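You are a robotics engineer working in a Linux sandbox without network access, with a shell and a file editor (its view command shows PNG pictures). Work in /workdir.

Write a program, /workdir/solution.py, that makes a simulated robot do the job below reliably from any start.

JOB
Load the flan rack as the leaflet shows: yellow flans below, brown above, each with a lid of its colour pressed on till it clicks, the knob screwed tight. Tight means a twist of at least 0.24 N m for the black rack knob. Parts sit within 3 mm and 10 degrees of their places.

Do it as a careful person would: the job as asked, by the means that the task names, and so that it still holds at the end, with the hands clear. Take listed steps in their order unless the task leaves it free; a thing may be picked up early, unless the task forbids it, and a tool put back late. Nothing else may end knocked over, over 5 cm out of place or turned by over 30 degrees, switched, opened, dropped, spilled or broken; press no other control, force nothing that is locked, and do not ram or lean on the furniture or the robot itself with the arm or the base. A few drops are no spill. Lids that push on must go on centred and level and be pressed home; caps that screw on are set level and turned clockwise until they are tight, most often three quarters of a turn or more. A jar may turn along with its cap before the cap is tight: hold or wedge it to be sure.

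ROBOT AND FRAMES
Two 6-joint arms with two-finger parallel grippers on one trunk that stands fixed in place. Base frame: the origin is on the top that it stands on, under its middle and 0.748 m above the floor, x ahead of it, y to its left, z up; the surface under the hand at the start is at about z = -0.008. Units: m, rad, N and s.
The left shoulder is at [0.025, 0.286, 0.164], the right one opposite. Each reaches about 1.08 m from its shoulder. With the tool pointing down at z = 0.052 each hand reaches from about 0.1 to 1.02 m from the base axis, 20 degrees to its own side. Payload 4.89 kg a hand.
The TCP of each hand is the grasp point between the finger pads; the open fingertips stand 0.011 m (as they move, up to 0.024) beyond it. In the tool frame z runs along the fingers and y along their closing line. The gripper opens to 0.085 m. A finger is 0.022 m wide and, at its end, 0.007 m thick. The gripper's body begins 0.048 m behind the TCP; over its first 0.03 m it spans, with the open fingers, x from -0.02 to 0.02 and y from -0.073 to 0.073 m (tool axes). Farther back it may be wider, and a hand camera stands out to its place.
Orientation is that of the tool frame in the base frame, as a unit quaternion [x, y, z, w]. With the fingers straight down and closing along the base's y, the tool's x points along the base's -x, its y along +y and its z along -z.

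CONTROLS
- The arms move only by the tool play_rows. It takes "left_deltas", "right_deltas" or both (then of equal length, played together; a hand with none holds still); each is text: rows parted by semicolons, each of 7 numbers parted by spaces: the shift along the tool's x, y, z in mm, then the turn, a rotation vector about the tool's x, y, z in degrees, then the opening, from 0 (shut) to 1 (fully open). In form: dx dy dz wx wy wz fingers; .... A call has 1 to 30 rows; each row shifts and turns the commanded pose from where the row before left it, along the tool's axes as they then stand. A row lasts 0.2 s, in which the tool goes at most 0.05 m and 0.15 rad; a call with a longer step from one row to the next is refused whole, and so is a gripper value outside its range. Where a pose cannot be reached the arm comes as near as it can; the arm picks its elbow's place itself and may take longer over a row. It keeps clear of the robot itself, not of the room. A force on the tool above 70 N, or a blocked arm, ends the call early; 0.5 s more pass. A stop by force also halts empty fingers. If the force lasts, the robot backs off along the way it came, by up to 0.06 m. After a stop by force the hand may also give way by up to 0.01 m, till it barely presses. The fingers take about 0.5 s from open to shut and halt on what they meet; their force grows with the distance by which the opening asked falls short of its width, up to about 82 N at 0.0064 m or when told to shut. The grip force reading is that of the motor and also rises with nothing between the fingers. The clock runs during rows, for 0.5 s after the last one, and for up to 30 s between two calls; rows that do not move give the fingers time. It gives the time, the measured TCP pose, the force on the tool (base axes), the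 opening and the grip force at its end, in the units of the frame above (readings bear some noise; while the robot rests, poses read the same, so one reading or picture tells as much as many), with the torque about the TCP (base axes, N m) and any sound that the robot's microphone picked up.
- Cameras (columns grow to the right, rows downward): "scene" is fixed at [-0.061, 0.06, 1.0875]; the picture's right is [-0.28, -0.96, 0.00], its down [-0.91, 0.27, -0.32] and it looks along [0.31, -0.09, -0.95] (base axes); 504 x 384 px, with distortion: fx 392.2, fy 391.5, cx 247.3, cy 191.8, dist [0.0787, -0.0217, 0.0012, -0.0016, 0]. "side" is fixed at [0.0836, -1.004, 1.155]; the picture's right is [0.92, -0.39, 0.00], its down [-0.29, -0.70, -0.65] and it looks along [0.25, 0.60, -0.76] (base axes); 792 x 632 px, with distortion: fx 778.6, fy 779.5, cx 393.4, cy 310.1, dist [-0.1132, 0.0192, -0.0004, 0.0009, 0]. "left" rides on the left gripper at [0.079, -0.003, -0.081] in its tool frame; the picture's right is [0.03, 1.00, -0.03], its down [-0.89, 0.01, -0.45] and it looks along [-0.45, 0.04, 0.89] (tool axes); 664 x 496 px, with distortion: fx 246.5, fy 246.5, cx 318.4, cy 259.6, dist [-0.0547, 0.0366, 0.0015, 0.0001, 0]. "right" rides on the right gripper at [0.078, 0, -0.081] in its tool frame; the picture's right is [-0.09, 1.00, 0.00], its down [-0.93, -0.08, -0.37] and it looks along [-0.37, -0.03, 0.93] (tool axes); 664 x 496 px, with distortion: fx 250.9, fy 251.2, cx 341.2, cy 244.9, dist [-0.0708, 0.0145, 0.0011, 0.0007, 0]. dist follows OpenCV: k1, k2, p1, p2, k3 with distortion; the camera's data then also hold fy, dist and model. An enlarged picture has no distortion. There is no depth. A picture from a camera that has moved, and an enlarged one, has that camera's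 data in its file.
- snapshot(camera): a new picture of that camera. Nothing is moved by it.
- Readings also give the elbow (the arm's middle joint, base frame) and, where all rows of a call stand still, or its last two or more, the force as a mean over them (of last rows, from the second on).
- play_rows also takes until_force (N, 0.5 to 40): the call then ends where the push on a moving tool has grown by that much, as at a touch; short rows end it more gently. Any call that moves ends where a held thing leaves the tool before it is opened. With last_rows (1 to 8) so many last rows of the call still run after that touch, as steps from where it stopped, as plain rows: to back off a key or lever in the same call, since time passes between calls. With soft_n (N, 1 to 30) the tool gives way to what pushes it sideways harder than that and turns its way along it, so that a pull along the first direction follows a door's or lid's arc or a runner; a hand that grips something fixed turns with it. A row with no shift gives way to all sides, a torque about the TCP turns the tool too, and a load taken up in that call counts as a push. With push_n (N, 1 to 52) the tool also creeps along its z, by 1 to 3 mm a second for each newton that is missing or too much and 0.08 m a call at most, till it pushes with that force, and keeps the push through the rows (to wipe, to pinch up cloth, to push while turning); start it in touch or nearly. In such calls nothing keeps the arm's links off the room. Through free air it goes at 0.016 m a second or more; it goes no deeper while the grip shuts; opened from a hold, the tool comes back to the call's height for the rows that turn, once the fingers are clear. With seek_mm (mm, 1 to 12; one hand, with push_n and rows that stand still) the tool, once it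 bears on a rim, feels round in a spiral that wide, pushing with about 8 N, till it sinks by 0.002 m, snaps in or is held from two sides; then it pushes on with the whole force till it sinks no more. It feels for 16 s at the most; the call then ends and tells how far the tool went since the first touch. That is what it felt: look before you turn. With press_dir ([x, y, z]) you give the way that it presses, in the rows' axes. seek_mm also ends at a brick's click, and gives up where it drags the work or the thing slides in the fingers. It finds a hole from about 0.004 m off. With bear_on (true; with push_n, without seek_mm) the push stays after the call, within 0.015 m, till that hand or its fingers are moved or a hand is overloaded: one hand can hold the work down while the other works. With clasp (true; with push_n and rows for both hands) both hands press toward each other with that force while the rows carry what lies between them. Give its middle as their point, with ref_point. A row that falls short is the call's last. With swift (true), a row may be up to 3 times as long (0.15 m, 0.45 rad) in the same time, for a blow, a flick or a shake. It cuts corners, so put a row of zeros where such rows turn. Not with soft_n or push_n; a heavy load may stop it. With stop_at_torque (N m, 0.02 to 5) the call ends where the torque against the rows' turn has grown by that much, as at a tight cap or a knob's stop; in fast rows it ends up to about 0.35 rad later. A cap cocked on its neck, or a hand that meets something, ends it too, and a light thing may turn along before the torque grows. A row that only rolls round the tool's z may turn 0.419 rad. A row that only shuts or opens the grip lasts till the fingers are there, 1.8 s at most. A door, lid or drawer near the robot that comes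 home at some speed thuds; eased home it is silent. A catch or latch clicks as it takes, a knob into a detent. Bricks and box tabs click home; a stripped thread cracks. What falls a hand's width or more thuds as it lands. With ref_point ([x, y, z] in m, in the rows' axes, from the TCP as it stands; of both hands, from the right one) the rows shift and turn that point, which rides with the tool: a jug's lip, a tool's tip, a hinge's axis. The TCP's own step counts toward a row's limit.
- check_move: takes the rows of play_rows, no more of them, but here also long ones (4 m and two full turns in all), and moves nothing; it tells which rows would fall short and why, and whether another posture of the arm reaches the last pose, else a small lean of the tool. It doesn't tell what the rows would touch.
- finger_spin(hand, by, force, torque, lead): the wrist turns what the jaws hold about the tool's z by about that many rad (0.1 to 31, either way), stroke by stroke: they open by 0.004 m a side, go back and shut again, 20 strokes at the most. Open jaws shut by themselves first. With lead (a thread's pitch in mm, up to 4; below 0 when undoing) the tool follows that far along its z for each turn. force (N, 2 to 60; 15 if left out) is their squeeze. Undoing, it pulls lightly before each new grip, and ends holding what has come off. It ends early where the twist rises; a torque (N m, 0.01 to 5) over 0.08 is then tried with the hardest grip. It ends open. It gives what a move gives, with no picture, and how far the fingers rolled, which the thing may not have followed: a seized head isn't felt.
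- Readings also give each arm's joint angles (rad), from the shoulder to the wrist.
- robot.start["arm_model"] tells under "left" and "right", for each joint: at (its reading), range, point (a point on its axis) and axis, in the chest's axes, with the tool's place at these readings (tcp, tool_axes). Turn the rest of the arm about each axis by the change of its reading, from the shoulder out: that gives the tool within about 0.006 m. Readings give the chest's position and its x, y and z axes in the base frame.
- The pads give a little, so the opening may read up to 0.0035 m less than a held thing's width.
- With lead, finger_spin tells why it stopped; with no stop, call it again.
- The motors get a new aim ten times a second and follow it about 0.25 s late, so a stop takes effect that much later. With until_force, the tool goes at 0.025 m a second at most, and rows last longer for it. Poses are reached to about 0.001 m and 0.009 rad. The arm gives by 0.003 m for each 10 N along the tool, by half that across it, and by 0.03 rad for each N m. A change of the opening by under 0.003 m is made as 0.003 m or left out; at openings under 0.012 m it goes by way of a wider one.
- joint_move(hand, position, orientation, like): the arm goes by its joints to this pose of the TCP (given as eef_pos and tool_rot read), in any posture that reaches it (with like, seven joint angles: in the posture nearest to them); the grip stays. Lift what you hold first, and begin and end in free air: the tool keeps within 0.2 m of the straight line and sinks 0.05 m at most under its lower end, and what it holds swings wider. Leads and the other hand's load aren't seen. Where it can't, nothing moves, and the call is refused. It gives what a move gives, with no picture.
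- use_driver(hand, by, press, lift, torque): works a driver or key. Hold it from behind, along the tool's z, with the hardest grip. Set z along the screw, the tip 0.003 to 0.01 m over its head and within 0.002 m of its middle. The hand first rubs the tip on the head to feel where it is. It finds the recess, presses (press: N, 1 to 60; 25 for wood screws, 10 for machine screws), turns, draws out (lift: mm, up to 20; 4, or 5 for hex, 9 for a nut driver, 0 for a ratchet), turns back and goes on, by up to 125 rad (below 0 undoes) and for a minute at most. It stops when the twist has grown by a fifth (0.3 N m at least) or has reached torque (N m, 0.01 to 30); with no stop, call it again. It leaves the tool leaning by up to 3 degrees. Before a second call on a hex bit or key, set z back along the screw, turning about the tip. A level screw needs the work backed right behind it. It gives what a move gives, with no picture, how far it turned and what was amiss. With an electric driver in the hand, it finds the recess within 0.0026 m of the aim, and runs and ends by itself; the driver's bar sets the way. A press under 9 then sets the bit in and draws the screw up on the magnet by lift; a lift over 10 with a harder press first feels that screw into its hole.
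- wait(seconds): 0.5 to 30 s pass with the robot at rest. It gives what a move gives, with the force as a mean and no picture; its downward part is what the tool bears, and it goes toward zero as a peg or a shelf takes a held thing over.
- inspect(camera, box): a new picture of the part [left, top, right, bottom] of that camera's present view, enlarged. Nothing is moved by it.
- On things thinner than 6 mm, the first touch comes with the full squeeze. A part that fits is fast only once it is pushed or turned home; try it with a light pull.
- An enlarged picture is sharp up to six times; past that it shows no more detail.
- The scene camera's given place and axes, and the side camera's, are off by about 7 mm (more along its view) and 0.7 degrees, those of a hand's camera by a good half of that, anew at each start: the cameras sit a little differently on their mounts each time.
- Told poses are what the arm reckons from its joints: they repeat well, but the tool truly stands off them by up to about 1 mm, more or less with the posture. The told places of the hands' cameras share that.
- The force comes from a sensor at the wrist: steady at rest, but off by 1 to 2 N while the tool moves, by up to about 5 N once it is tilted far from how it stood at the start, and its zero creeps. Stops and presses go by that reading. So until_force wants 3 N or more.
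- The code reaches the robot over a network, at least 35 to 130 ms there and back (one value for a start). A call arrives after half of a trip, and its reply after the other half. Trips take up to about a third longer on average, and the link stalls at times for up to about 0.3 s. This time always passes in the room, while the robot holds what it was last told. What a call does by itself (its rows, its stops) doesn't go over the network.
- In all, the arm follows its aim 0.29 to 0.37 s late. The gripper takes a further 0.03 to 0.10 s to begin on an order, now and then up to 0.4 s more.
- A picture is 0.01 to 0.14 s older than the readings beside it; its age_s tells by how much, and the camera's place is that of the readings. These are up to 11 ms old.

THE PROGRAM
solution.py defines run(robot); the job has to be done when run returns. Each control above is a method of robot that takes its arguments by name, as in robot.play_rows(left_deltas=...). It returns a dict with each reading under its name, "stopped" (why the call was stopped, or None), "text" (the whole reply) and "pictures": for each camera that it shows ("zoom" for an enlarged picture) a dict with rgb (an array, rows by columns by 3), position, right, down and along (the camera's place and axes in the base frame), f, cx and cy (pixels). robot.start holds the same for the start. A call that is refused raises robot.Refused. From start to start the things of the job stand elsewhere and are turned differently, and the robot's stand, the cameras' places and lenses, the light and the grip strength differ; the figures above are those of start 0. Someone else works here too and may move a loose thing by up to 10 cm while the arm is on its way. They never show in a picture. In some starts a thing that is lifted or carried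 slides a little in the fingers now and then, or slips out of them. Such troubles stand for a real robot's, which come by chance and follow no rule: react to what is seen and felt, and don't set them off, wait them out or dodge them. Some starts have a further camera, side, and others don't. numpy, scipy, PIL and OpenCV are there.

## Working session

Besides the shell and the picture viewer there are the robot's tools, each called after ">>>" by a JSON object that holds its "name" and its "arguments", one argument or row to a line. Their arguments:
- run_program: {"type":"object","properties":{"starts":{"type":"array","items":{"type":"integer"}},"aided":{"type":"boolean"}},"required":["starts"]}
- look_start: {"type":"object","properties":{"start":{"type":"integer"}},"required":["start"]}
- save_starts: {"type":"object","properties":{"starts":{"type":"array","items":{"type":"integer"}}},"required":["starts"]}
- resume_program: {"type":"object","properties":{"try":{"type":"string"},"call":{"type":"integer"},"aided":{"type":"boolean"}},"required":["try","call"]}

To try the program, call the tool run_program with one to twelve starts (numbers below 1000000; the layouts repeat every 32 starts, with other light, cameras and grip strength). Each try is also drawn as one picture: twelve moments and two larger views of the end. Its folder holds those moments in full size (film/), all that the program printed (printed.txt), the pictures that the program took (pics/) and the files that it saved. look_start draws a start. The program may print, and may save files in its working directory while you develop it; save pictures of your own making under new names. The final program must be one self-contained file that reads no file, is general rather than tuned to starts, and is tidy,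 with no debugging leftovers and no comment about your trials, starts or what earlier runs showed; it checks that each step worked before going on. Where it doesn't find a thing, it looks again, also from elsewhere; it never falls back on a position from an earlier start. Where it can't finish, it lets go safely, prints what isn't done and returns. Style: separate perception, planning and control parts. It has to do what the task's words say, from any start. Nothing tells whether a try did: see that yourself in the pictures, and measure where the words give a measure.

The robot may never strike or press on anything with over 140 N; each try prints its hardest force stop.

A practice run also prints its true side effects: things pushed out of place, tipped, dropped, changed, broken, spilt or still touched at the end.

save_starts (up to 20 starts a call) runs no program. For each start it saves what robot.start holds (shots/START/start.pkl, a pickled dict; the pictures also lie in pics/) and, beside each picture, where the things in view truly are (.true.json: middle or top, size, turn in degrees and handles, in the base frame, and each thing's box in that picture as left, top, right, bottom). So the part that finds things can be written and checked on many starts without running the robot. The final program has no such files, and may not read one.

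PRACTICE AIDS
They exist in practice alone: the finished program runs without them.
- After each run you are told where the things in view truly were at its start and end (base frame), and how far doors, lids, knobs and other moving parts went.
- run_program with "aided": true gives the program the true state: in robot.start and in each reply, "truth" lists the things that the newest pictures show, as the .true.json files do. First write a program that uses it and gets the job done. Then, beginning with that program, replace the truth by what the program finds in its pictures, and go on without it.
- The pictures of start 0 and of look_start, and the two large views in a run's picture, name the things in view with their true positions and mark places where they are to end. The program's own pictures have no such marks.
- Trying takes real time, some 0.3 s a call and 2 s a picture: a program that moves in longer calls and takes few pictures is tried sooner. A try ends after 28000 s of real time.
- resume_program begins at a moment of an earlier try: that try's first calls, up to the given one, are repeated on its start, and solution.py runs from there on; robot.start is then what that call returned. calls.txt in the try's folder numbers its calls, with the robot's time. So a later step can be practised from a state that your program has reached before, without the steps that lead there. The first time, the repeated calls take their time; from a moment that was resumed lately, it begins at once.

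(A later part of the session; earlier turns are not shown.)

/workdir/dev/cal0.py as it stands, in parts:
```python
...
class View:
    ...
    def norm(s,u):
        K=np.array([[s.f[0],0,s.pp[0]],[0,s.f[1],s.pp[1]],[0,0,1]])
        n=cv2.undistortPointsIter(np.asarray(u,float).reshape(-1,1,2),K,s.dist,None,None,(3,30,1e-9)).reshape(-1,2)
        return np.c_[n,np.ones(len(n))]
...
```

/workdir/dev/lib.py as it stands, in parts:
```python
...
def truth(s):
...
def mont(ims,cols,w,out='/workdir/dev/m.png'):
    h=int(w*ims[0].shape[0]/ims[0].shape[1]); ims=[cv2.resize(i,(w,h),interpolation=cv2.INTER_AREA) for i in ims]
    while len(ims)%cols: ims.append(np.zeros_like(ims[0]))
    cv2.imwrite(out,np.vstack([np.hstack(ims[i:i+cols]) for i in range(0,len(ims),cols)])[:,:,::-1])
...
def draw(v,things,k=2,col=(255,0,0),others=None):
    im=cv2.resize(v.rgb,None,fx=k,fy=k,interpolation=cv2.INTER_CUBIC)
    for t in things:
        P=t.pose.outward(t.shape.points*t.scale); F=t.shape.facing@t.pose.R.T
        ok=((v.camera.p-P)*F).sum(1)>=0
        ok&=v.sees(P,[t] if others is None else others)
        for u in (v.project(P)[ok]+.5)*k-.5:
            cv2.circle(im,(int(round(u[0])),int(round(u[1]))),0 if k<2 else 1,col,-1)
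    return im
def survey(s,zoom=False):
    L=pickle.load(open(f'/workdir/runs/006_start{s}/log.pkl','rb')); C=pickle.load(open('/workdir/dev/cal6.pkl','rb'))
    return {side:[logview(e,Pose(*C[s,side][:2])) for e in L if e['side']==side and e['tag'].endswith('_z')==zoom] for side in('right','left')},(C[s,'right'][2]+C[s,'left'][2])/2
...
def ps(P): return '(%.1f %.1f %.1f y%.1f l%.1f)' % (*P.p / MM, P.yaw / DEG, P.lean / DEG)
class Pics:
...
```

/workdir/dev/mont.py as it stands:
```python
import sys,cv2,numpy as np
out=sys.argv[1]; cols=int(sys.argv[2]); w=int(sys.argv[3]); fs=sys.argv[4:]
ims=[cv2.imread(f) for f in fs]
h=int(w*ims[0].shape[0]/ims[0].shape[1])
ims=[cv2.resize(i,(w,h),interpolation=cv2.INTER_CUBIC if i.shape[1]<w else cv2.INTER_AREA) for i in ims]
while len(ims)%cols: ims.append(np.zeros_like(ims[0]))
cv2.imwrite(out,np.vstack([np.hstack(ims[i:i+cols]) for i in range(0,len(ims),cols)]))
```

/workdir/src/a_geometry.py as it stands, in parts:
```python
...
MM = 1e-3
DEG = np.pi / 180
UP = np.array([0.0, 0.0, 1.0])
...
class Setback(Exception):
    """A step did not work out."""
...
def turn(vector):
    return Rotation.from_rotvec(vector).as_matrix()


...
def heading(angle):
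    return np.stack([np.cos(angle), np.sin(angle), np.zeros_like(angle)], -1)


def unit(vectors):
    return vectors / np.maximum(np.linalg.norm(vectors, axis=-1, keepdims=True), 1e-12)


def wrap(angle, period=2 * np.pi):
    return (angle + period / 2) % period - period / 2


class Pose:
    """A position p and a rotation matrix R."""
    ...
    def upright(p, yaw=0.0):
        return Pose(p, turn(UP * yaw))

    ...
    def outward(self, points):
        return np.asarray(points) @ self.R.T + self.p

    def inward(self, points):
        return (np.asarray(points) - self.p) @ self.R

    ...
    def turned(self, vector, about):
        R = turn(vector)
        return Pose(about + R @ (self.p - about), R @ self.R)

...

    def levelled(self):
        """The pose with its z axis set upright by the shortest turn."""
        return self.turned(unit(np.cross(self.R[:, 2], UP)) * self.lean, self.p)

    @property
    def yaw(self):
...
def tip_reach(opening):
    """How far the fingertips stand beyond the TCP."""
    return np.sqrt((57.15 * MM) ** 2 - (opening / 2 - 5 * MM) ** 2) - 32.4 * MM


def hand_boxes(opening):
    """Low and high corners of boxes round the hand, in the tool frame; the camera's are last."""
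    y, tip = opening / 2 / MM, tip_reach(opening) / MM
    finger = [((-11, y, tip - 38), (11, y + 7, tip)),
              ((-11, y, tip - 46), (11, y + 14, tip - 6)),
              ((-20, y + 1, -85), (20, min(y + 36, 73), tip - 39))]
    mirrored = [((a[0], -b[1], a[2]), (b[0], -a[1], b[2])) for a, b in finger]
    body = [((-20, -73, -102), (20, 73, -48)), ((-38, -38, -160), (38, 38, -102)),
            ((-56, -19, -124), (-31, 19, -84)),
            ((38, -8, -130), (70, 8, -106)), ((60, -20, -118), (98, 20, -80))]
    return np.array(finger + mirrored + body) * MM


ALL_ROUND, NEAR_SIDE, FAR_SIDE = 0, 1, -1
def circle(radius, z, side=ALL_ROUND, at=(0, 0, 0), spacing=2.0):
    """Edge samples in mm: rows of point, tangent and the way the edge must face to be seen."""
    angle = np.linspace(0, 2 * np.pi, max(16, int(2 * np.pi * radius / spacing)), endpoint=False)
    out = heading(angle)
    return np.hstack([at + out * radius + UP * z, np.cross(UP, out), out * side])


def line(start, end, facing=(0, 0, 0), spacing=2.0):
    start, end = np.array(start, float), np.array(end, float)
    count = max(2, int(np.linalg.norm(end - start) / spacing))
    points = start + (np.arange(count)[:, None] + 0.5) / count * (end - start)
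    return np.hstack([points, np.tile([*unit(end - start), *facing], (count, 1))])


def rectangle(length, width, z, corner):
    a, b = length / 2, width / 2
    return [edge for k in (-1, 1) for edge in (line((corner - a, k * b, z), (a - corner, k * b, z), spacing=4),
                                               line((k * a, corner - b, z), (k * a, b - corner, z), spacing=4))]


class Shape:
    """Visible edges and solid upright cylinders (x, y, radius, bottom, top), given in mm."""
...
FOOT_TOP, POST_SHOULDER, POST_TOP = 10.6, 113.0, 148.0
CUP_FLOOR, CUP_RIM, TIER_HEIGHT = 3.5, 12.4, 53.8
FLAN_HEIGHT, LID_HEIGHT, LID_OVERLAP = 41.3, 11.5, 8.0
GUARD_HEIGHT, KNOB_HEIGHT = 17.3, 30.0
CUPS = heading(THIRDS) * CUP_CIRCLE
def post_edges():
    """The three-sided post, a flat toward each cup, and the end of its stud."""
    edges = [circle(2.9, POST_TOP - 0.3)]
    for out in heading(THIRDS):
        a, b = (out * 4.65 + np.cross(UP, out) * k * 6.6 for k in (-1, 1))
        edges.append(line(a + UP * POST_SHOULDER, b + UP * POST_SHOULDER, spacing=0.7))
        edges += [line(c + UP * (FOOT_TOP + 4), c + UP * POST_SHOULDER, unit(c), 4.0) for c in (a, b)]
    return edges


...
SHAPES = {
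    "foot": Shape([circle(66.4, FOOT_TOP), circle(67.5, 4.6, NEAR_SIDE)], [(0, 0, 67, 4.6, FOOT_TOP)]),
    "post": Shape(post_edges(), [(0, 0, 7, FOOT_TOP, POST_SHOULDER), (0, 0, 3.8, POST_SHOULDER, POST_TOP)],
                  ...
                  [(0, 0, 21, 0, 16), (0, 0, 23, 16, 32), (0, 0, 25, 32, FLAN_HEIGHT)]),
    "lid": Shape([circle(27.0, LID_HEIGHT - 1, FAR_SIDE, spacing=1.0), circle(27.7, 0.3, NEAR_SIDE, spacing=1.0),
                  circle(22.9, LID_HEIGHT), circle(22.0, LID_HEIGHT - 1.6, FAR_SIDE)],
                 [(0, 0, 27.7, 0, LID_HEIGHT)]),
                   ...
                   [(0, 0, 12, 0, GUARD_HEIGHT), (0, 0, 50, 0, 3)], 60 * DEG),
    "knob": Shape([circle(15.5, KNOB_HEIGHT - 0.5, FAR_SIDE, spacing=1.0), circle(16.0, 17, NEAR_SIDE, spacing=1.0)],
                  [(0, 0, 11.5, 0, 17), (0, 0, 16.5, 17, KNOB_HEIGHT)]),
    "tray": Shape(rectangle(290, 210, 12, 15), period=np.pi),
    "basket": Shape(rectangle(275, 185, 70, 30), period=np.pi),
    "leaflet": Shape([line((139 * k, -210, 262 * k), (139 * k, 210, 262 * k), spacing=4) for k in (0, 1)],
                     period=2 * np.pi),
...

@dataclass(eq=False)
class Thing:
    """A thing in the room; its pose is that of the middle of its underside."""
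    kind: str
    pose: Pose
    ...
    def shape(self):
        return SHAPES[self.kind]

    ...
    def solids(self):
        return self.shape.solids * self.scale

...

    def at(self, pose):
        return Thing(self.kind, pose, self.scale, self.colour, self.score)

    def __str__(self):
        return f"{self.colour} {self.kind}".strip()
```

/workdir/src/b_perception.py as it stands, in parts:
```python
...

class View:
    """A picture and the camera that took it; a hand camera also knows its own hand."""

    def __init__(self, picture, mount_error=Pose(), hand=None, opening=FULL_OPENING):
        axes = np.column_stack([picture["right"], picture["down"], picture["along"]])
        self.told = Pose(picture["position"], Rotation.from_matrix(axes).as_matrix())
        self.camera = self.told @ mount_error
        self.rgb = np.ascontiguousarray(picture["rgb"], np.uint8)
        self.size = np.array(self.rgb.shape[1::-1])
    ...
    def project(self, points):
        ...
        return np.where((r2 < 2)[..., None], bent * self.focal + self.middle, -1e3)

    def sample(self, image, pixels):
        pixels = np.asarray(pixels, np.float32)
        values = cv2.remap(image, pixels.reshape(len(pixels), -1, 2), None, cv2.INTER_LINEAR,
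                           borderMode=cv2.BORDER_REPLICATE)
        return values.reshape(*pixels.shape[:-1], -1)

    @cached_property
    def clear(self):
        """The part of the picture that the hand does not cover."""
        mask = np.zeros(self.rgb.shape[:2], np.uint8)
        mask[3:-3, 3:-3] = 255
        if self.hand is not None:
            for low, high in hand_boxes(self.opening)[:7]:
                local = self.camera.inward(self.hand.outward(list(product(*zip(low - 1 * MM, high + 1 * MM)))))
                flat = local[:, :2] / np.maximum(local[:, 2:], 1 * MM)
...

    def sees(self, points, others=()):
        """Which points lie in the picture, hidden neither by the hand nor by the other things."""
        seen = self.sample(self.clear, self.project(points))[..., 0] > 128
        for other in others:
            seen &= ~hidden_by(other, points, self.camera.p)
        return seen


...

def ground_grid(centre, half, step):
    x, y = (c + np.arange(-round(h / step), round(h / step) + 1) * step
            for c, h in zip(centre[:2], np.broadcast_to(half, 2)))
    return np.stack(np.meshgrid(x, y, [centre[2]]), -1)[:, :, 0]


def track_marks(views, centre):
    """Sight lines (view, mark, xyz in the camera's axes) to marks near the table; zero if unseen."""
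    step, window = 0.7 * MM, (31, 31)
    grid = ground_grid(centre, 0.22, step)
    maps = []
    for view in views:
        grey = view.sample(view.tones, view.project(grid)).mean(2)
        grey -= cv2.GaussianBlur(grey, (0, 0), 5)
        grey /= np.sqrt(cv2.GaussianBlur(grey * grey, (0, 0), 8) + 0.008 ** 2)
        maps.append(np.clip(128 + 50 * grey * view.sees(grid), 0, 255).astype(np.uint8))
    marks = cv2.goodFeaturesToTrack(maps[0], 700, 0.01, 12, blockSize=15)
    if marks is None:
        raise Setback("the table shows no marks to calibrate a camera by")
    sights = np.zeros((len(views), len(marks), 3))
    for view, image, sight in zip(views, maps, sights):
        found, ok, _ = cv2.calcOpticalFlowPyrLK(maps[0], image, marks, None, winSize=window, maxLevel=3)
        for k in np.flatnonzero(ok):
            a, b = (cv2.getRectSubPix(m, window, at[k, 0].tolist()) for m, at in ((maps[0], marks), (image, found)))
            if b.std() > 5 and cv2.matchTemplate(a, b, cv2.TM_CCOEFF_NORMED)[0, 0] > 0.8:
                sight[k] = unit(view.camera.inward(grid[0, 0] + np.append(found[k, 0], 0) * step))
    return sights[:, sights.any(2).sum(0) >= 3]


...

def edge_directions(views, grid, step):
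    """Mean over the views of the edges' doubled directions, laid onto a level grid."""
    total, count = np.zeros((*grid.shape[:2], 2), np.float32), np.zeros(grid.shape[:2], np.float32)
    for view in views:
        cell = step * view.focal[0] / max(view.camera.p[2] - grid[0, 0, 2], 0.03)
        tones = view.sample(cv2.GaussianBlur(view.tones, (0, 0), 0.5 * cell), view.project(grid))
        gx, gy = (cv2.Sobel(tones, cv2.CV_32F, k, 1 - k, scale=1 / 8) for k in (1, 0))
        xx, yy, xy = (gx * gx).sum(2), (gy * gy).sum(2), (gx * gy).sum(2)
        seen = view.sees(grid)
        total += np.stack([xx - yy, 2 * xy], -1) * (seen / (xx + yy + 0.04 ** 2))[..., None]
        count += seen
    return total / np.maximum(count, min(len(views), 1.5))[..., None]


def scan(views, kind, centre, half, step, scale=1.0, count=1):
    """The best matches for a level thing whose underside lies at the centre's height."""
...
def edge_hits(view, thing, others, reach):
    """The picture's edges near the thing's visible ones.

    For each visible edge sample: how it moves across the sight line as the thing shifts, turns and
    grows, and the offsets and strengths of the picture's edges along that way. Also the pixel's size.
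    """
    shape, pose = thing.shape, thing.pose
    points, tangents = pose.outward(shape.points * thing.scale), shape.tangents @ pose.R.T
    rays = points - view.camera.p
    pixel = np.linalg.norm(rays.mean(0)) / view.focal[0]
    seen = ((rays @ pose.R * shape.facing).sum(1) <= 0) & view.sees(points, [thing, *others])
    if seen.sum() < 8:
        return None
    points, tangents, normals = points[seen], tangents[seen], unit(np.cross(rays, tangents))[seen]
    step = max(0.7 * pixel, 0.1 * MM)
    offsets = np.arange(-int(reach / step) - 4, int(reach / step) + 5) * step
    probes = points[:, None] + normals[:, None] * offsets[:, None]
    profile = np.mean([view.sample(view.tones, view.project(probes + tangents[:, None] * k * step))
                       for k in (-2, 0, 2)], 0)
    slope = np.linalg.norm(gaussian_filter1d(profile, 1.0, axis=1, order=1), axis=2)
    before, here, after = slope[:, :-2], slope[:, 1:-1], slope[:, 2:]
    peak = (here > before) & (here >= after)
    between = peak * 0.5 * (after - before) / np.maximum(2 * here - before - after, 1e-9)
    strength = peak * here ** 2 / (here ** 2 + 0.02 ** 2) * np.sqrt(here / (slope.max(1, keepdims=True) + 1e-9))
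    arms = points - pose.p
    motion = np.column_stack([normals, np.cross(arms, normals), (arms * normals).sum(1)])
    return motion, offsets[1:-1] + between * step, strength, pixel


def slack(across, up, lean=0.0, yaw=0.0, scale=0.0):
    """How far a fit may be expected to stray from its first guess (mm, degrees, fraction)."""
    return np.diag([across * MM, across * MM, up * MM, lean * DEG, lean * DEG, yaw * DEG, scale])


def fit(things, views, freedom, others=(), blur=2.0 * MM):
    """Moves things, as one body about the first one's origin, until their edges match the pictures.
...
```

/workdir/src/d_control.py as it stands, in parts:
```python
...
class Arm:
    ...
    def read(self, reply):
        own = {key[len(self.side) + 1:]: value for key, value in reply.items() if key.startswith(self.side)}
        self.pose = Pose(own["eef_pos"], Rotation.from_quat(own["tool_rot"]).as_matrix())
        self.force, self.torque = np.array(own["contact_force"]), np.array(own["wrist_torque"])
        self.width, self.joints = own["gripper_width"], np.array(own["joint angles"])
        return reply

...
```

```bash
cd /workdir/dev && cat >> lib.py <<'E'
def crop(v,ts,c,r,k=4):
    im=draw(v,ts,k,(0,255,0)); u=(v.project(c)+.5)*k; h=int(r*v.focal[0]/v.camera.inward(c)[2]*k)
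    return cv2.getRectSubPix(im,(2*h,2*h),tuple(map(float,u)))
E
cat > t8.py <<'E'
from lib import *
S=1.022
Q=Pics('011'); F=Pics('008'); A=Pics('007')
T=Thing('post',Pose.upright([.2028,-.0917,-.0078],75*DEG),S)
c=T.pose.p+UP*.12
mont([crop(A[i],[T],c,.035) for i in range(3)]+[crop(F[10],[T],c,.03,2),crop(Q[14],[T],c,.02,4),crop(Q[16],[T],c,.025,2),crop(A[7],[T],c,.02,3),crop(A[11],[T],c,.025,4)],4,500)
E
python t8.py
```

```text
(no output)
```

View /workdir/dev/m.png

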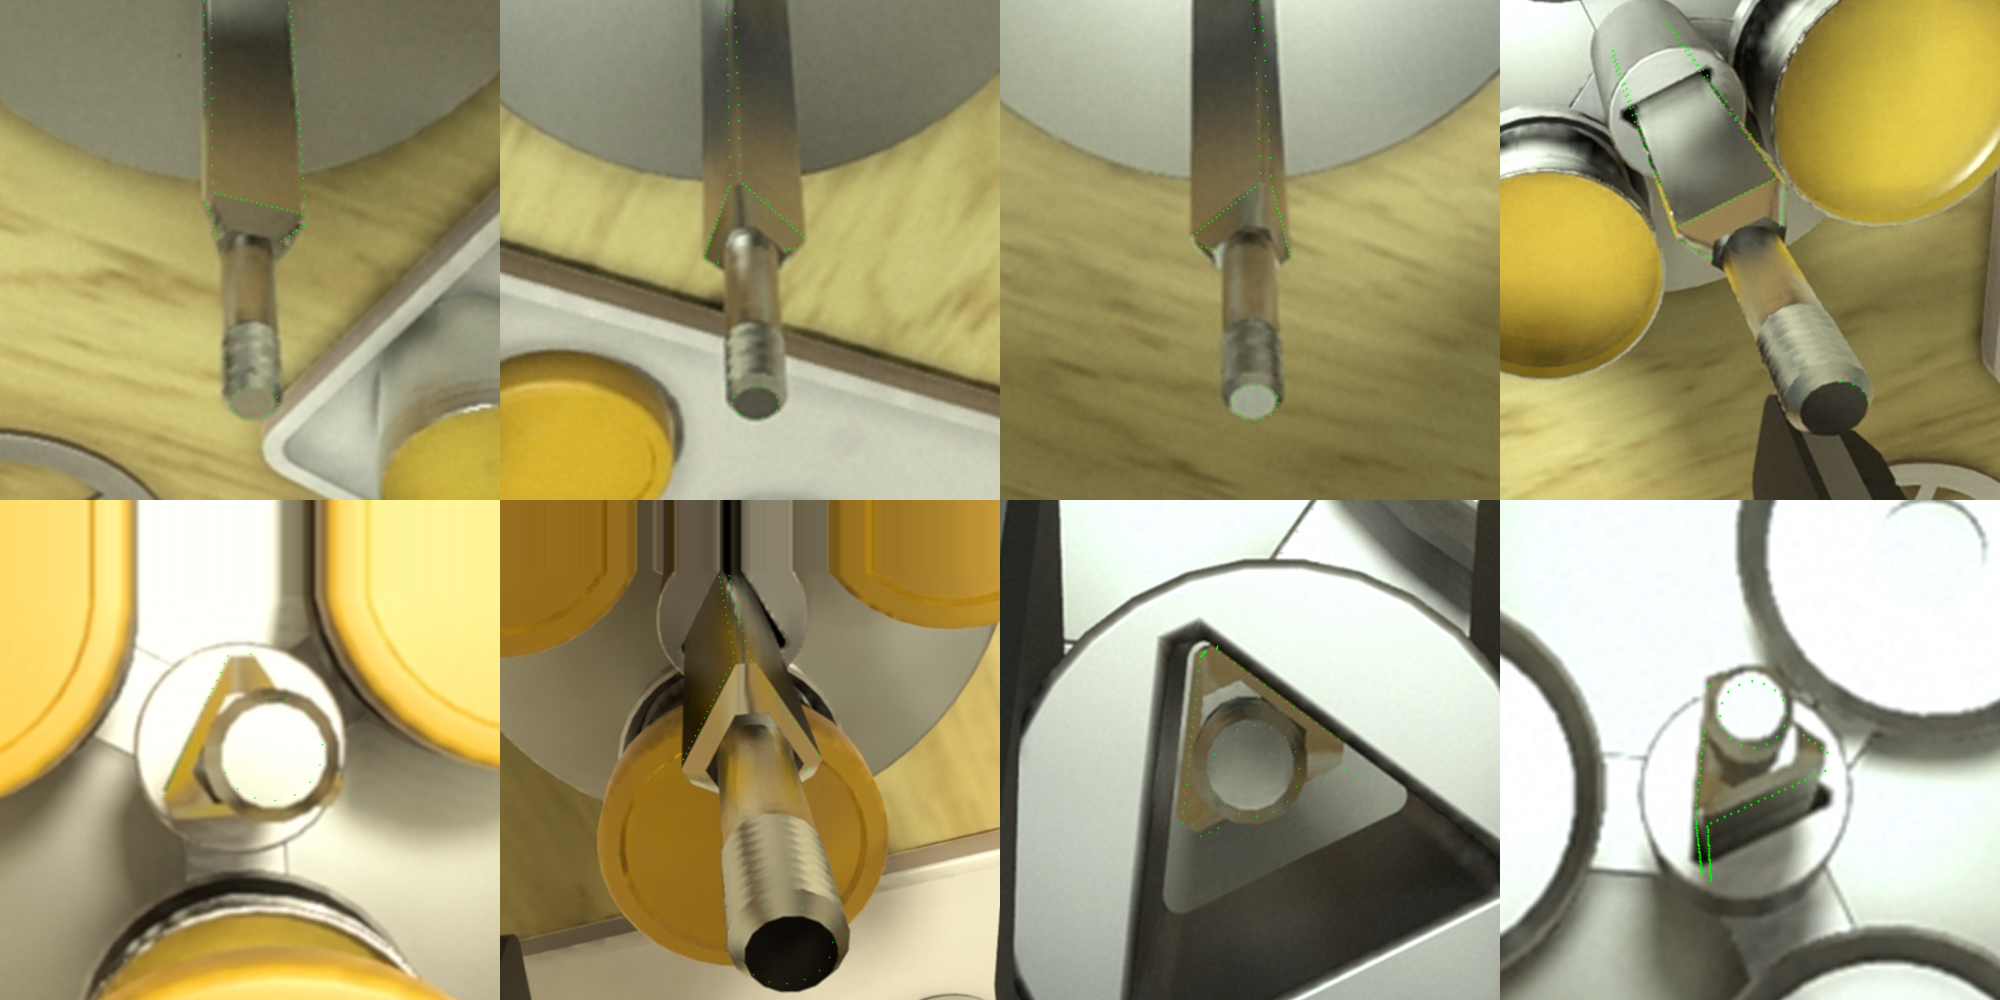

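```bash
cd /workdir && python - <<'E'
s=open('src/a_geometry.py').read()
s=s.replace("b + UP * POST_SHOULDER, spacing=0.7))","b + UP * POST_SHOULDER, out + UP * 0.3, 0.7))").replace("unit(c), 4.0)","out, 4.0)").replace("k * 6.6","k * 6.8")
s=s.replace("circle(66.4, FOOT_TOP), circle(67.5, 4.6, NEAR_SIDE)","circle(66.2, FOOT_TOP), circle(67.3, 4.2, NEAR_SIDE)")
s=s.replace("circle(27.7, 0.3, NEAR_SIDE","circle(27.15, 0.5, NEAR_SIDE").replace("circle(22.0, LID_HEIGHT - 1.6","circle(22.1, LID_HEIGHT - 1.5")
s=s.replace("17.3, 30.0","17.3, 28.5")
s=s.replace("""Shape([circle(15.5, KNOB_HEIGHT - 0.5, FAR_SIDE, spacing=1.0), circle(16.0, 17, NEAR_SIDE, spacing=1.0)],
                  [(0, 0, 11.5, 0, 17), (0, 0, 16.5, 17, KNOB_HEIGHT)])""","""Shape([circle(16.45, KNOB_HEIGHT - 1.4, FAR_SIDE, spacing=1.0), circle(16.5, 17, NEAR_SIDE, spacing=1.0),
                   circle(11.0, 0.2, NEAR_SIDE)],
                  [(0, 0, 11, 0, 17), (0, 0, 16.9, 17, KNOB_HEIGHT)])""")
open('src/a_geometry.py','w').write(s)
E
cd dev; python t9.py | tail -3; python t5.py | grep -v "^ " | cut -c1-150; cat > t8.py <<'E'
from lib import *
ims=[]
for s in (0,17,19):
    V,z=survey(s); sc=truth(s)[0].scale
    t,=scan(V['right'],'tray',np.array([.28,-.28,z]),(.35,.35),3*MM)
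    b,=scan(V['left'],'basket',np.array([.3,.5,z]),(.3,.25),3*MM)
    l,=scan(V['left']+V['right'],'leaflet',np.array([.52,0,z]),(.4,.4),5*MM)
    print(s,sc,ps(b.pose),b.score,ps(l.pose),l.score)
    for th,vs,ax,half,span,zs in ((t,V['right'],0,145,60,np.arange(0,24,.5)),(t,V['right'],1,100,90,np.arange(0,24,.5)),(b,V['left'],0,137,40,np.arange(40,136,2)),(b,V['left'],1,92,70,np.arange(40,136,2))):
        u=np.concatenate([-half+np.arange(-25,25,.5),half+np.arange(-25,25,.5)]); H=[]
        for h in zs[::-1]:
            G=np.zeros((15,len(u),3)); G[...,ax]=u; G[...,1-ax]=np.linspace(-span,span,15)[:,None]; G[...,2]=h; G=th.pose.outward(G*MM)
            num=0;den=1e-9
            for v in vs:
                g=np.linalg.norm(np.gradient(v.sample(v.tones,v.project(G)),axis=1),axis=2); m=v.sees(G); num+=(np.sqrt(g)*m).sum(0); den+=m.sum(0)
            H.append(num/den)
        H=np.array(H); H[:,99:101]=0; im=cv2.resize(cv2.applyColorMap((H/H.max()*255).astype(np.uint8),cv2.COLORMAP_VIRIDIS)[:,:,::-1],(800,192))
        for k in range(0,800,40): im[:6+10*(k%400==200),k]=255
        ims.append(im)
mont(ims,2,800)
E
python t8.py
```

```text
(202.9 -91.8 -7.3 y75.0 l0.0) 1.0186451079693997 0.6314619867854108
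(202.9 -91.8 -7.3 y75.7 l0.0) 1.0184955649649223 0.6341801390240108
(202.8 -91.8 -7.2 y76.2 l0.0) 1.0184150094081454 0.6347473366828938
0 (203.3 -91.6 -6.9 y0.0 l0.0) 0.998 [((0.78), (1.1)), ((0.78), (1.6)), ((0.78), (0.6)), ((0.77), (-0.0)), ((0.42), (-42.5)), ((0.33), (52.0))] [-0.74
(202.3 -91.6 -7.2 y76.1 l0.0) -0.008829205537401151
3 (285.8 -63.0 -0.5 y0.0 l0.0) 1.006 [((0.68), (-0.3)), ((0.67), (0.2)), ((0.67), (0.6)), ((0.67), (1.0)), ((0.34), (40.2)), ((0.32), (-54.6))] [0.49 
6 (260.8 11.0 -3.0 y0.0 l0.0) 1.0 [((0.62), (0.7)), ((0.62), (0.3)), ((0.62), (1.2)), ((0.61), (3.0)), ((0.53), (-2.7)), ((0.31), (-55.0))] [0.5  0.19
11 (279.4 32.0 -8.2 y0.0 l0.0) 0.999 [((0.64), (1.3)), ((0.63), (1.8)), ((0.63), (2.3)), ((0.63), (2.8)), ((0.37), (-52.8)), ((0.37), (-55.3))] [-0.04
15 (294.3 -24.2 -1.6 y0.0 l0.0) 1.007 [((0.62), (1.6)), ((0.61), (2.0)), ((0.61), (1.2)), ((0.61), (0.8)), ((0.32), (35.9)), ((0.28), (52.3))] [ 0.43 
17 (249.0 -28.8 -8.7 y0.0 l0.0) 1.003 [((0.71), (-1.0)), ((0.71), (-0.4)), ((0.71), (0.3)), ((0.71), (0.8)), ((0.34), (40.9)), ((0.31), (-50.4))] [ 0.
19 (304.0 -28.4 -3.2 y0.0 l0.0) 1.001 [((0.65), (0.3)), ((0.65), (-0.2)), ((0.65), (0.7)), ((0.65), (-0.6)), ((0.65), (-0.9)), ((0.25), (53.3))] [-0.1
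21 (314.7 -6.4 -8.2 y0.0 l0.0) 0.997 [((0.66), (-2.0)), ((0.66), (-2.4)), ((0.65), (-1.5)), ((0.65), (-1.1)), ((0.35), (23.7)), ((0.32), (56.0))] [-0.
24 (289.3 -76.5 -7.5 y0.0 l0.0) 1.001 [((0.61), (-0.5)), ((0.61), (-1.0)), ((0.61), (-1.3)), ((0.61), (0.0)), ((0.38), (53.9)), ((0.38), (-54.0))] [-1
29 (267.9 -106.7 -1.5 y0.0 l0.0) 1.0 [((0.71), (-1.7)), ((0.71), (-1.4)), ((0.71), (-1.1)), ((0.42), (-42.8)), ((0.36), (-53.8)), ((0.28), (38.0))] [-
0 1.0243105054076143 (306.0 404.0 -8.8 y5.0 l0.0) 0.5851138830184937 (490.0 -115.0 -8.8 y-174.9 l0.0) 0.5612743496894836
17 1.0243105054076143 (339.0 476.0 -8.7 y3.3 l0.0) 0.7209181785583496 (500.0 -35.0 -8.7 y-176.5 l0.0) 0.5093631148338318
19 0.9784550759346904 (390.0 452.0 -2.6 y5.0 l0.0) 0.6668280959129333 (530.0 -35.0 -2.6 y-179.8 l0.0) 0.5275619029998779
```

View /workdir/dev/m.png

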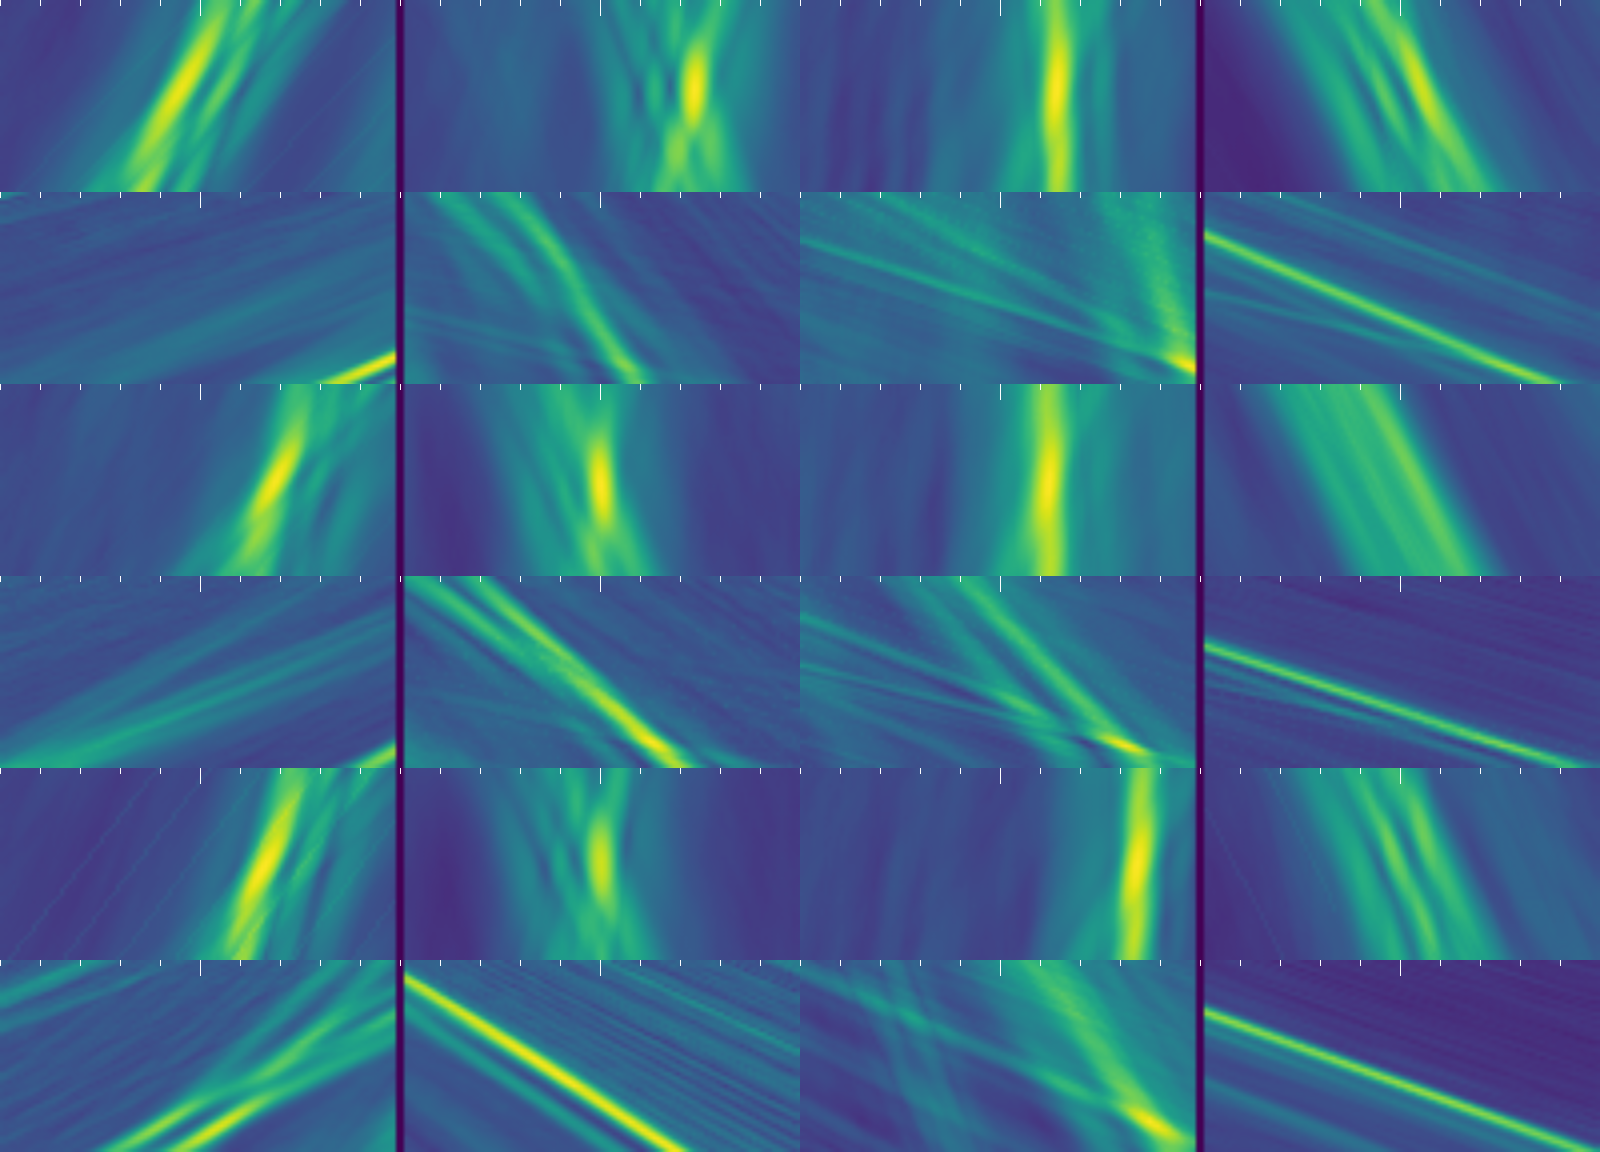

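```bash
cd /workdir && python - <<'E'
s=open('src/a_geometry.py').read()
s=s.replace("41.3, 11.5, 8.0","41.3, 11.5, 6.4")
s=s.replace("rectangle(290, 210, 12, 15)","rectangle(290, 192, 12.5, 15)").replace("rectangle(275, 185, 70, 30)","rectangle(262, 177, 52, 30)")
a=s.index('    "leaflet"'); b=s.index("}\n\n\n@dataclass")
s=s[:a]+'''    "leaflet": Shape([line((0, -210, 0), (0, 210, 0), spacing=4)], period=np.pi),\n'''+s[b:]
s=s.replace('''def hand_boxes(opening):
    """Low and high corners of boxes round the hand, in the tool frame; the camera's are last."""
    y, tip = opening / 2 / MM, tip_reach(opening) / MM
    finger = [((-11, y, tip - 38), (11, y + 7, tip)),''','''def hand_boxes(opening, closing_to=None):
    """Low and high corners of boxes round the hand, in the tool frame: fingers, body, camera."""
    y, tip = opening / 2 / MM, tip_reach(opening) / MM
    closed = opening if closing_to is None else closing_to
    finger = [((-11, closed / 2 / MM, tip - 38), (11, y + 7, tip_reach(closed) / MM)),''')
s=s.replace('''    def levelled(self):
        """The pose with its z axis set upright by the shortest turn."""
        return self.turned(unit(np.cross(self.R[:, 2], UP)) * self.lean, self.p)

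''','')
s=s.replace('''    def at(self, pose):
        return Thing(self.kind, pose, self.scale, self.colour, self.score)
''','''    def at(self, pose):
        return replace(self, pose=pose)

    def surface(self):
        """Points on the tops and sides of its solids."""
        rings = [circle(r, z, at=(x, y, 0), spacing=4)[:, :3] for x, y, radius, bottom, top in self.solids / MM
                 for r, z in [*product([radius], np.arange(top, bottom, -8)), *product(np.arange(2, radius, 10), [top])]]
        return self.pose.outward(np.vstack(rings) * MM)

    def distances(self, points):
        """From each point to the nearest of its solids."""
        local = self.pose.inward(points)[:, None]
        x, y, radius, bottom, top = self.solids.T
        across = np.hypot(local[..., 0] - x, local[..., 1] - y) - radius
        along = np.maximum(bottom - local[..., 2], local[..., 2] - top)
        return np.hypot(np.maximum(across, 0), np.maximum(along, 0)).min(1)
''')
open('src/a_geometry.py','w').write(s)

s=open('src/b_perception.py').read()
a=s.index("    def sample(self"); b=s.index("    @cached_property")
s=s[:a]+s[b:]
s=s.replace("class View:",'''def sample(image, pixels):
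    pixels = np.asarray(pixels, np.float32)
    values = cv2.remap(image, pixels.reshape(len(pixels), -1, 2), None, cv2.INTER_LINEAR,
                       borderMode=cv2.BORDER_REPLICATE)
    return values.reshape(*pixels.shape[:-1], -1)


class View:''').replace("view.sample(","sample(").replace("self.sample(","sample(")
a=s.index("    def sees(self"); b=s.index("def ground_grid")
s=s[:a]+'''    def sees(self, points, owner=None, others=()):
        """Which points lie in the picture, hidden neither by the hand nor by the given things."""
        seen = sample(self.clear, self.project(points))[..., 0] > 128
        for thing in [*others, owner] if owner else others:
            seen &= ~hidden_by(thing, points, self.camera.p, thing is owner)
        return seen


def hidden_by(thing, points, eye, own):
    """Which points the thing's solids hide from the eye; a solid does not hide its own edges."""
    start = thing.pose.inward(points)
    ray = thing.pose.inward(eye) - start
    hidden = np.zeros(len(points), bool)
    for x, y, radius, bottom, top in thing.solids:
        offset = start[:, :2] - (x, y)
        rise = np.maximum(ray[:, 2], 1e-6)
        enter, leave = np.maximum((bottom - start[:, 2]) / rise, 0), np.minimum((top - start[:, 2]) / rise, 1)
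        nearest = -(offset * ray[:, :2]).sum(1) / np.maximum((ray[:, :2] ** 2).sum(1), 1e-12)
        miss = np.linalg.norm(offset + np.clip(nearest, enter, leave)[:, None] * ray[:, :2], axis=1)
        on_it = (np.linalg.norm(offset, axis=1) < radius + 1.5 * MM) & (start[:, 2] > bottom - 0.5 * MM)
        hidden |= (leave > enter) & (miss < radius + 0.5 * MM) & ~(on_it & own)
    return hidden


'''+s[b:]
s=s.replace("def edge_directions(views, grid, step):","def edge_directions(views, grid, step, contrast=0.04):")
s=s.replace('''        tones = sample(cv2.GaussianBlur(view.tones, (0, 0), 0.5 * cell), view.project(grid))
''','''        pixels = view.project(grid)
        tones = sample(cv2.GaussianBlur(view.tones, (0, 0), 0.5 * cell), pixels)
''').replace('''        seen = view.sees(grid)
        total''','''        steep = np.clip((unit(view.camera.p - grid)[..., 2] - 0.45) / 0.25, 0, 1)
        seen = steep * (sample(view.clear, pixels)[..., 0] > 128)
        total''').replace("0.04 ** 2","contrast ** 2").replace("min(len(views), 1.5)","min(len(views) / 2, 1.5)")
s=s.replace("view.sees(points, [thing, *others])","view.sees(points, thing, others)")
s+='''

def locate(thing, views, others, across=1.5, up=0.5):
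    """The thing as found near its last known pose; it has leaned or sunk only if that matches clearly better."""
    match, = scan(views[-1:], thing.kind, thing.pose.p, thing.radius + 10 * MM, 1 * MM, thing.scale)
    twist = wrap(match.pose.yaw - thing.pose.yaw, thing.shape.period) if thing.shape.period else 0.0
    trials = []
    for guess in (thing, thing.at(Pose.upright(match.pose.p, thing.pose.yaw + twist))):
        trials.append((0.0, *fit([guess], views, slack(across, up, 0, 3), others, 1.5 * MM)))
        trials.append((0.05, *fit([guess], views, slack(4, 4, 8, 3), others, 3 * MM)))
    return max(trials, key=lambda trial: trial[1].score - trial[0])[1]


def tint(thing, views):
    """How yellow and how red the thing's top is, against the brightest parts of the pictures."""
    points = thing.top + circle(17, -3, spacing=4)[:, :3] * MM
    tints = []
    for view in views:
        seen = view.sees(points) & (unit(view.camera.p - points)[:, 2] > 0.6)
        if seen.mean() > 0.5:
            white = np.percentile(view.rgb[::4, ::4], 95, axis=(0, 1))
            red, green, blue = (sample(view.rgb, view.project(points[seen])) / white).T
            tints.append([np.median(green - blue), np.median((red - blue) / (red + 0.01))])
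    return np.median(tints, 0) if tints else np.zeros(2)


def rim_outline(views, guess):
    """The pose of a tray or basket and the distances from there to its four sides."""
    half = guess.shape.points.max(0)
    grid = ground_grid(guess.pose.p + UP * half[2], 0.21, 1 * MM)
    directions = edge_directions(views, grid, 1 * MM, contrast=0.15)

    def side(yaw, k):
        angle = yaw + k * np.pi / 2
        offsets = half[k % 2] + np.arange(-20, 21) * MM
        along = heading(angle + np.pi / 2) * np.linspace(-0.7, 0.7, 40)[:, None] * half[1 - k % 2]
        points = guess.pose.p + heading(angle) * offsets[:, None, None] + along
        strength = (sample(directions, (points - grid[0, 0])[..., :2] / MM) @ heading(2 * angle)[:2]).mean(1)
        return strength.max(), offsets[strength.argmax()]

    yaw = max(guess.pose.yaw + np.arange(-5, 5.1, 0.5) * DEG, key=lambda yaw: sum(side(yaw, k)[0] for k in range(4)))
    return Pose.upright(guess.pose.p, yaw), np.array([side(yaw, k)[1] for k in range(4)])


def rim_points(pose, sides, rings):
    """Points round a rim; each ring is set in by some mm and lies at some height in mm."""
    length, width = (sides[:2] + sides[2:]) / MM
    edges = [edge for inset, z in rings for edge in rectangle(length - 2 * inset, width - 2 * inset, z, 0)]
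    return pose.outward(np.vstack(edges)[:, :3] * MM + np.append(sides[:2] - sides[2:], 0) / 2)


class Scene:
    """What is known of the table: the rack with all that is on it, the loose parts and the fixtures."""

    PARTS = {"guard": 1, "tier": 2, "flan": 6, "lid": 6, "knob": 1}
    HALF_SIZE = (0.38, 0.62)
    LEAST_SCORE = 0.42

    def __init__(self, table):
        self.table, self.middle = table, np.array([0.38, 0.0, table])
        self.rack, self.loose, self.fixtures = [], [], np.zeros((0, 3))

    @property
    def foot(self):
        return self.rack[0]

    @property
    def scale(self):
        return self.foot.scale

    def besides(self, *things):
        return [thing for thing in self.rack + self.loose if thing not in things]

    def on_rack(self, kind, colour=None):
        return [thing for thing in self.rack if thing.kind == kind and colour in (None, thing.colour)]

    def take_stock(self, views):
        """Finds everything anew."""
        if self.rack:
            self.follow_rack(views)
        else:
            self.find_foot(views)
        self.find_fixtures(views)
        self.loose = []
        for kind, count in self.PARTS.items():
            self.find_parts(views, kind, count - len(self.on_rack(kind)))

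    def find_foot(self, views):
        guess = scan(views, "foot", self.middle, self.HALF_SIZE, 2 * MM)
        foot, = fit(guess, views, slack(4, 0.7, scale=0.03), blur=3 * MM)
        if foot.score < self.LEAST_SCORE:
            raise Setback("the rack's foot is not in sight")
        self.rack = [foot, replace(foot, kind="post")]

    def measure_post(self, views):
        """Finds which way the flats of the bare post face."""
        trials = [fit([thing.at(Pose.upright(thing.pose.p, yaw)) for thing in self.rack], views,
                      slack(1.5, 0.7, 0, 20, 0.005), blur=1 * MM) for yaw in np.arange(0, 120, 20) * DEG]
        self.rack = max(trials, key=lambda things: things[0].score)

    def follow_rack(self, views, others=()):
        moved = fit(self.rack, views, slack(2, 0.1, 0, 0.3 if len(self.rack) == 2 else 2), others)
        if moved[0].score < 0.3:
            raise Setback("the rack is not where it was")
        for thing, new in zip(self.rack, moved):
            thing.pose = new.pose

    def find_fixtures(self, views):
        """Points on the trays' rims, the basket with its heap and the leaflet's stand."""
        points = [np.zeros((0, 3))]
        for kind, count, rings in (("tray", 2, [(0, 12.5), (4, 12.5), (8, 7)]),
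                                   ("basket", 1, [(3, 35), (0, 56), (25, 75), (50, 90), (75, 90)])):
            points += [rim_points(*rim_outline(views, guess), rings)
                       for guess in scan(views, kind, self.middle, self.HALF_SIZE, 4 * MM, count=count)
                       if guess.score > 0.3]
        leaflet, = scan(views, "leaflet", self.middle + [0.17, 0, 0], (0.2, 0.45), 4 * MM)
        face = [line((0.53 * z, -225, z), (0.53 * z, 225, z), spacing=15) for z in range(0, 290, 15)]
        face += [line((0.53 * z, y, z), (160, y, z), spacing=15) for z in range(0, 290, 15) for y in (-225, 225)]
        points.append(Pose.upright(leaflet.pose.p, wrap(leaflet.pose.yaw, np.pi)).outward(np.vstack(face)[:, :3] * MM))
        self.fixtures = np.vstack(points)

    def find_parts(self, views, kind, count):
        if not count:
            return
        coloured = kind in ("flan", "lid")
        found = []
        for guess in scan(views, kind, self.middle + UP * 5 * MM * coloured, self.HALF_SIZE,
                          (1.4 if kind == "knob" else 1.8) * MM, self.scale, count + 10):
            near = [view for view in views if unit(view.camera.p - guess.pose.p)[2] > 0.65]
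            taken = any(thing.distances(guess.pose.p + UP * np.arange(4)[:, None] * 5 * MM).min() < 5 * MM
                        for thing in self.besides())
            if taken or len(found) == count or guess.score < 0.35 or (coloured and tint(guess, near)[1] < 0.15):
                continue
            level, = fit([guess], near, slack(3, 4 if coloured else 1, 0, 5), self.rack, 3 * MM)
            leaning, = fit([guess], near, slack(4, 5, 8, 5), self.rack, 3 * MM)
            thing = leaning if leaning.score > level.score + 0.05 else level
            if coloured:
                thing.colour = "yellow" if tint(thing, near)[0] > 0.3 else "brown"
            if thing.score > self.LEAST_SCORE:
                found.append(thing)
        self.loose += found
'''
open('src/b_perception.py','w').write(s)
s=open('dev/lib.py').read()
s=s.replace("ok&=v.sees(P,[t] if others is None else others)","ok&=v.sees(P,t,[o for o in (others or []) if o is not t])")
open('dev/lib.py','w').write(s)
E
cd dev; cat > t3.py <<'E'
from lib import *
ims=[]
for s in [0, 3, 6, 11, 15, 17, 19, 21, 24, 29][int(sys.argv[1])::2]:
    V,z=survey(s); A=V['right']+V['left']; T=truth(s); t0=time.time()
    sc=Scene(z); sc.take_stock(A)
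    print('start',s,'scale',round(sc.scale/T[0].scale,3),len(sc.loose),round(time.time()-t0))
    for kind in Scene.PARTS:
        out=[]
        for b in [t for t in sc.loose if t.kind==kind]:
            t=min(T,key=lambda t:np.linalg.norm((t.pose.p-b.pose.p)[:2])); d=np.linalg.norm((b.pose.outward(UP*b.height/2)-t.pose.p)[:2])/MM
            out.append([d,(b.pose.p[2]-t.pose.p[2])/MM*(t.score<2),b.score,*tint(b,A)])
            if kind!='knob' and (t.kind!=kind or t.colour!=b.colour): print('   WRONG',b,t)
            if b.pose.lean>.01 or t.score>2: print('   lean',b,round(b.pose.lean/DEG,1),t.score)
        out=np.array(out); print('  ',kind,len(out),out.min(0),out.max(0),np.sort(out[:,3])[2:4]) if kind in('lid','flan') else None
    g=ground_grid(sc.middle+UP*.012,sc.HALF_SIZE,.0015); num=0; den=1e-6
    for v in A:
        w=(v.sees(g)*unit(v.camera.p-g)[...,2]**20)[...,None]; num=num+sample(v.rgb,v.project(g))*w; den=den+w
    im=(num/den).astype(np.uint8)
    for p in (sc.fixtures[sc.fixtures[:,2]<.06]-g[0,0])/.0015: cv2.circle(im,(int(round(p[0])),int(round(p[1]))),0,(255,0,0),-1)
    for t in sc.besides(): p=(t.pose.p-g[0,0])/.0015; cv2.putText(im,t.kind[0],(int(p[0])-4,int(p[1])+4),0,.6,(0,255,255),2)
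    ims.append(im)
mont(ims,5,400,'/workdir/dev/m%s.png'%sys.argv[1])
E
export OMP_NUM_THREADS=1; python t3.py 0 > o0.txt & python t3.py 1 > o1.txt; wait; cat o0.txt o1.txt; python mont.py m.png 1 2000 m0.png m1.png
```

```text
start 0 scale 0.992 16 19
   flan 6 [ 0.23 -1.83  0.78  0.09  0.42] [1.41 0.99 0.89 0.45 0.68] [0.09 0.38]
   lid 6 [ 0.49 -1.67  0.58  0.    0.19] [1.51 2.22 0.68 0.43 0.68] [0.01 0.33]
start 6 scale 0.992 15 19
   lean brown flan 10.6 11
   flan 6 [0.36 0.   0.83 0.09 0.53] [1.15 0.78 0.88 0.48 0.69] [0.1  0.41]
   lid 5 [ 0.3  -2.37  0.7   0.02  0.26] [ 0.69 -0.87  0.73  0.39  0.65] [0.36 0.36]
start 15 scale 1.002 16 18
   flan 6 [ 0.39 -0.75  0.74  0.09  0.53] [1.26 0.24 0.9  0.49 0.77] [0.1  0.39]
   lean yellow lid 8.1 0
   lean yellow lid 4.7 0
   lid 6 [ 0.15 -4.5   0.53  0.03  0.26] [ 1.79 -0.46  0.69  0.54  0.77] [0.05 0.5 ]
start 19 scale 0.995 16 18
   flan 6 [ 0.5  -1.32  0.71  0.07  0.41] [1.72 0.23 0.81 0.38 0.61] [0.08 0.36]
   lid 6 [ 0.3  -2.75  0.55  0.01  0.13] [1.59 2.34 0.71 0.51 0.73] [0.03 0.41]
start 24 scale 0.995 16 18
   flan 6 [ 0.34 -0.22  0.77  0.06  0.51] [1.23 1.47 0.85 0.5  0.68] [0.09 0.37]
   lean brown lid 0.0 8
   lean brown lid 0.0 9
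   lid 6 [ 0.09 -0.76  0.62  0.05  0.3 ] [1.52 0.36 0.74 0.67 0.84] [0.09 0.59]
start 3 scale 0.998 15 18
   flan 6 [ 0.11 -0.77  0.79  0.07  0.45] [0.79 1.69 0.87 0.45 0.73] [0.08 0.41]
   lid 5 [ 1.33 -2.02  0.63  0.02  0.27] [2.87 3.56 0.72 0.64 0.86] [0.45 0.51]
start 11 scale 0.992 16 18
   flan 6 [0.02 0.   0.78 0.07 0.46] [1.15 1.48 0.88 0.37 0.64] [0.08 0.36]
   lid 6 [ 0.35 -2.    0.6   0.02  0.18] [2.63 1.08 0.74 0.56 0.75] [0.04 0.48]
start 17 scale 0.994 16 18
   lean brown flan 13.5 13
   flan 6 [ 0.46 -1.32  0.75  0.07  0.42] [0.99 0.   0.86 0.42 0.63] [0.08 0.37]
   lid 6 [ 0.91 -2.69  0.52  0.04  0.23] [ 1.1  -0.89  0.68  0.67  0.82] [0.07 0.59]
start 21 scale 0.989 16 18
   lean brown flan 12.6 13
   flan 6 [ 0.44 -0.14  0.8   0.1   0.51] [1.02 0.31 0.89 0.51 0.77] [0.12 0.42]
   lid 6 [ 0.26 -3.89  0.64  0.02  0.17] [ 0.92 -0.57  0.71  0.62  0.76] [0.05 0.56]
start 29 scale 0.997 15 19
   flan 6 [ 0.17 -0.61  0.73  0.08  0.44] [1.19 0.06 0.81 0.5  0.71] [0.08 0.43]
   lid 5 [ 0.2  -4.98  0.58  0.02  0.25] [ 0.96 -1.71  0.68  0.45  0.74] [0.4  0.41]
```

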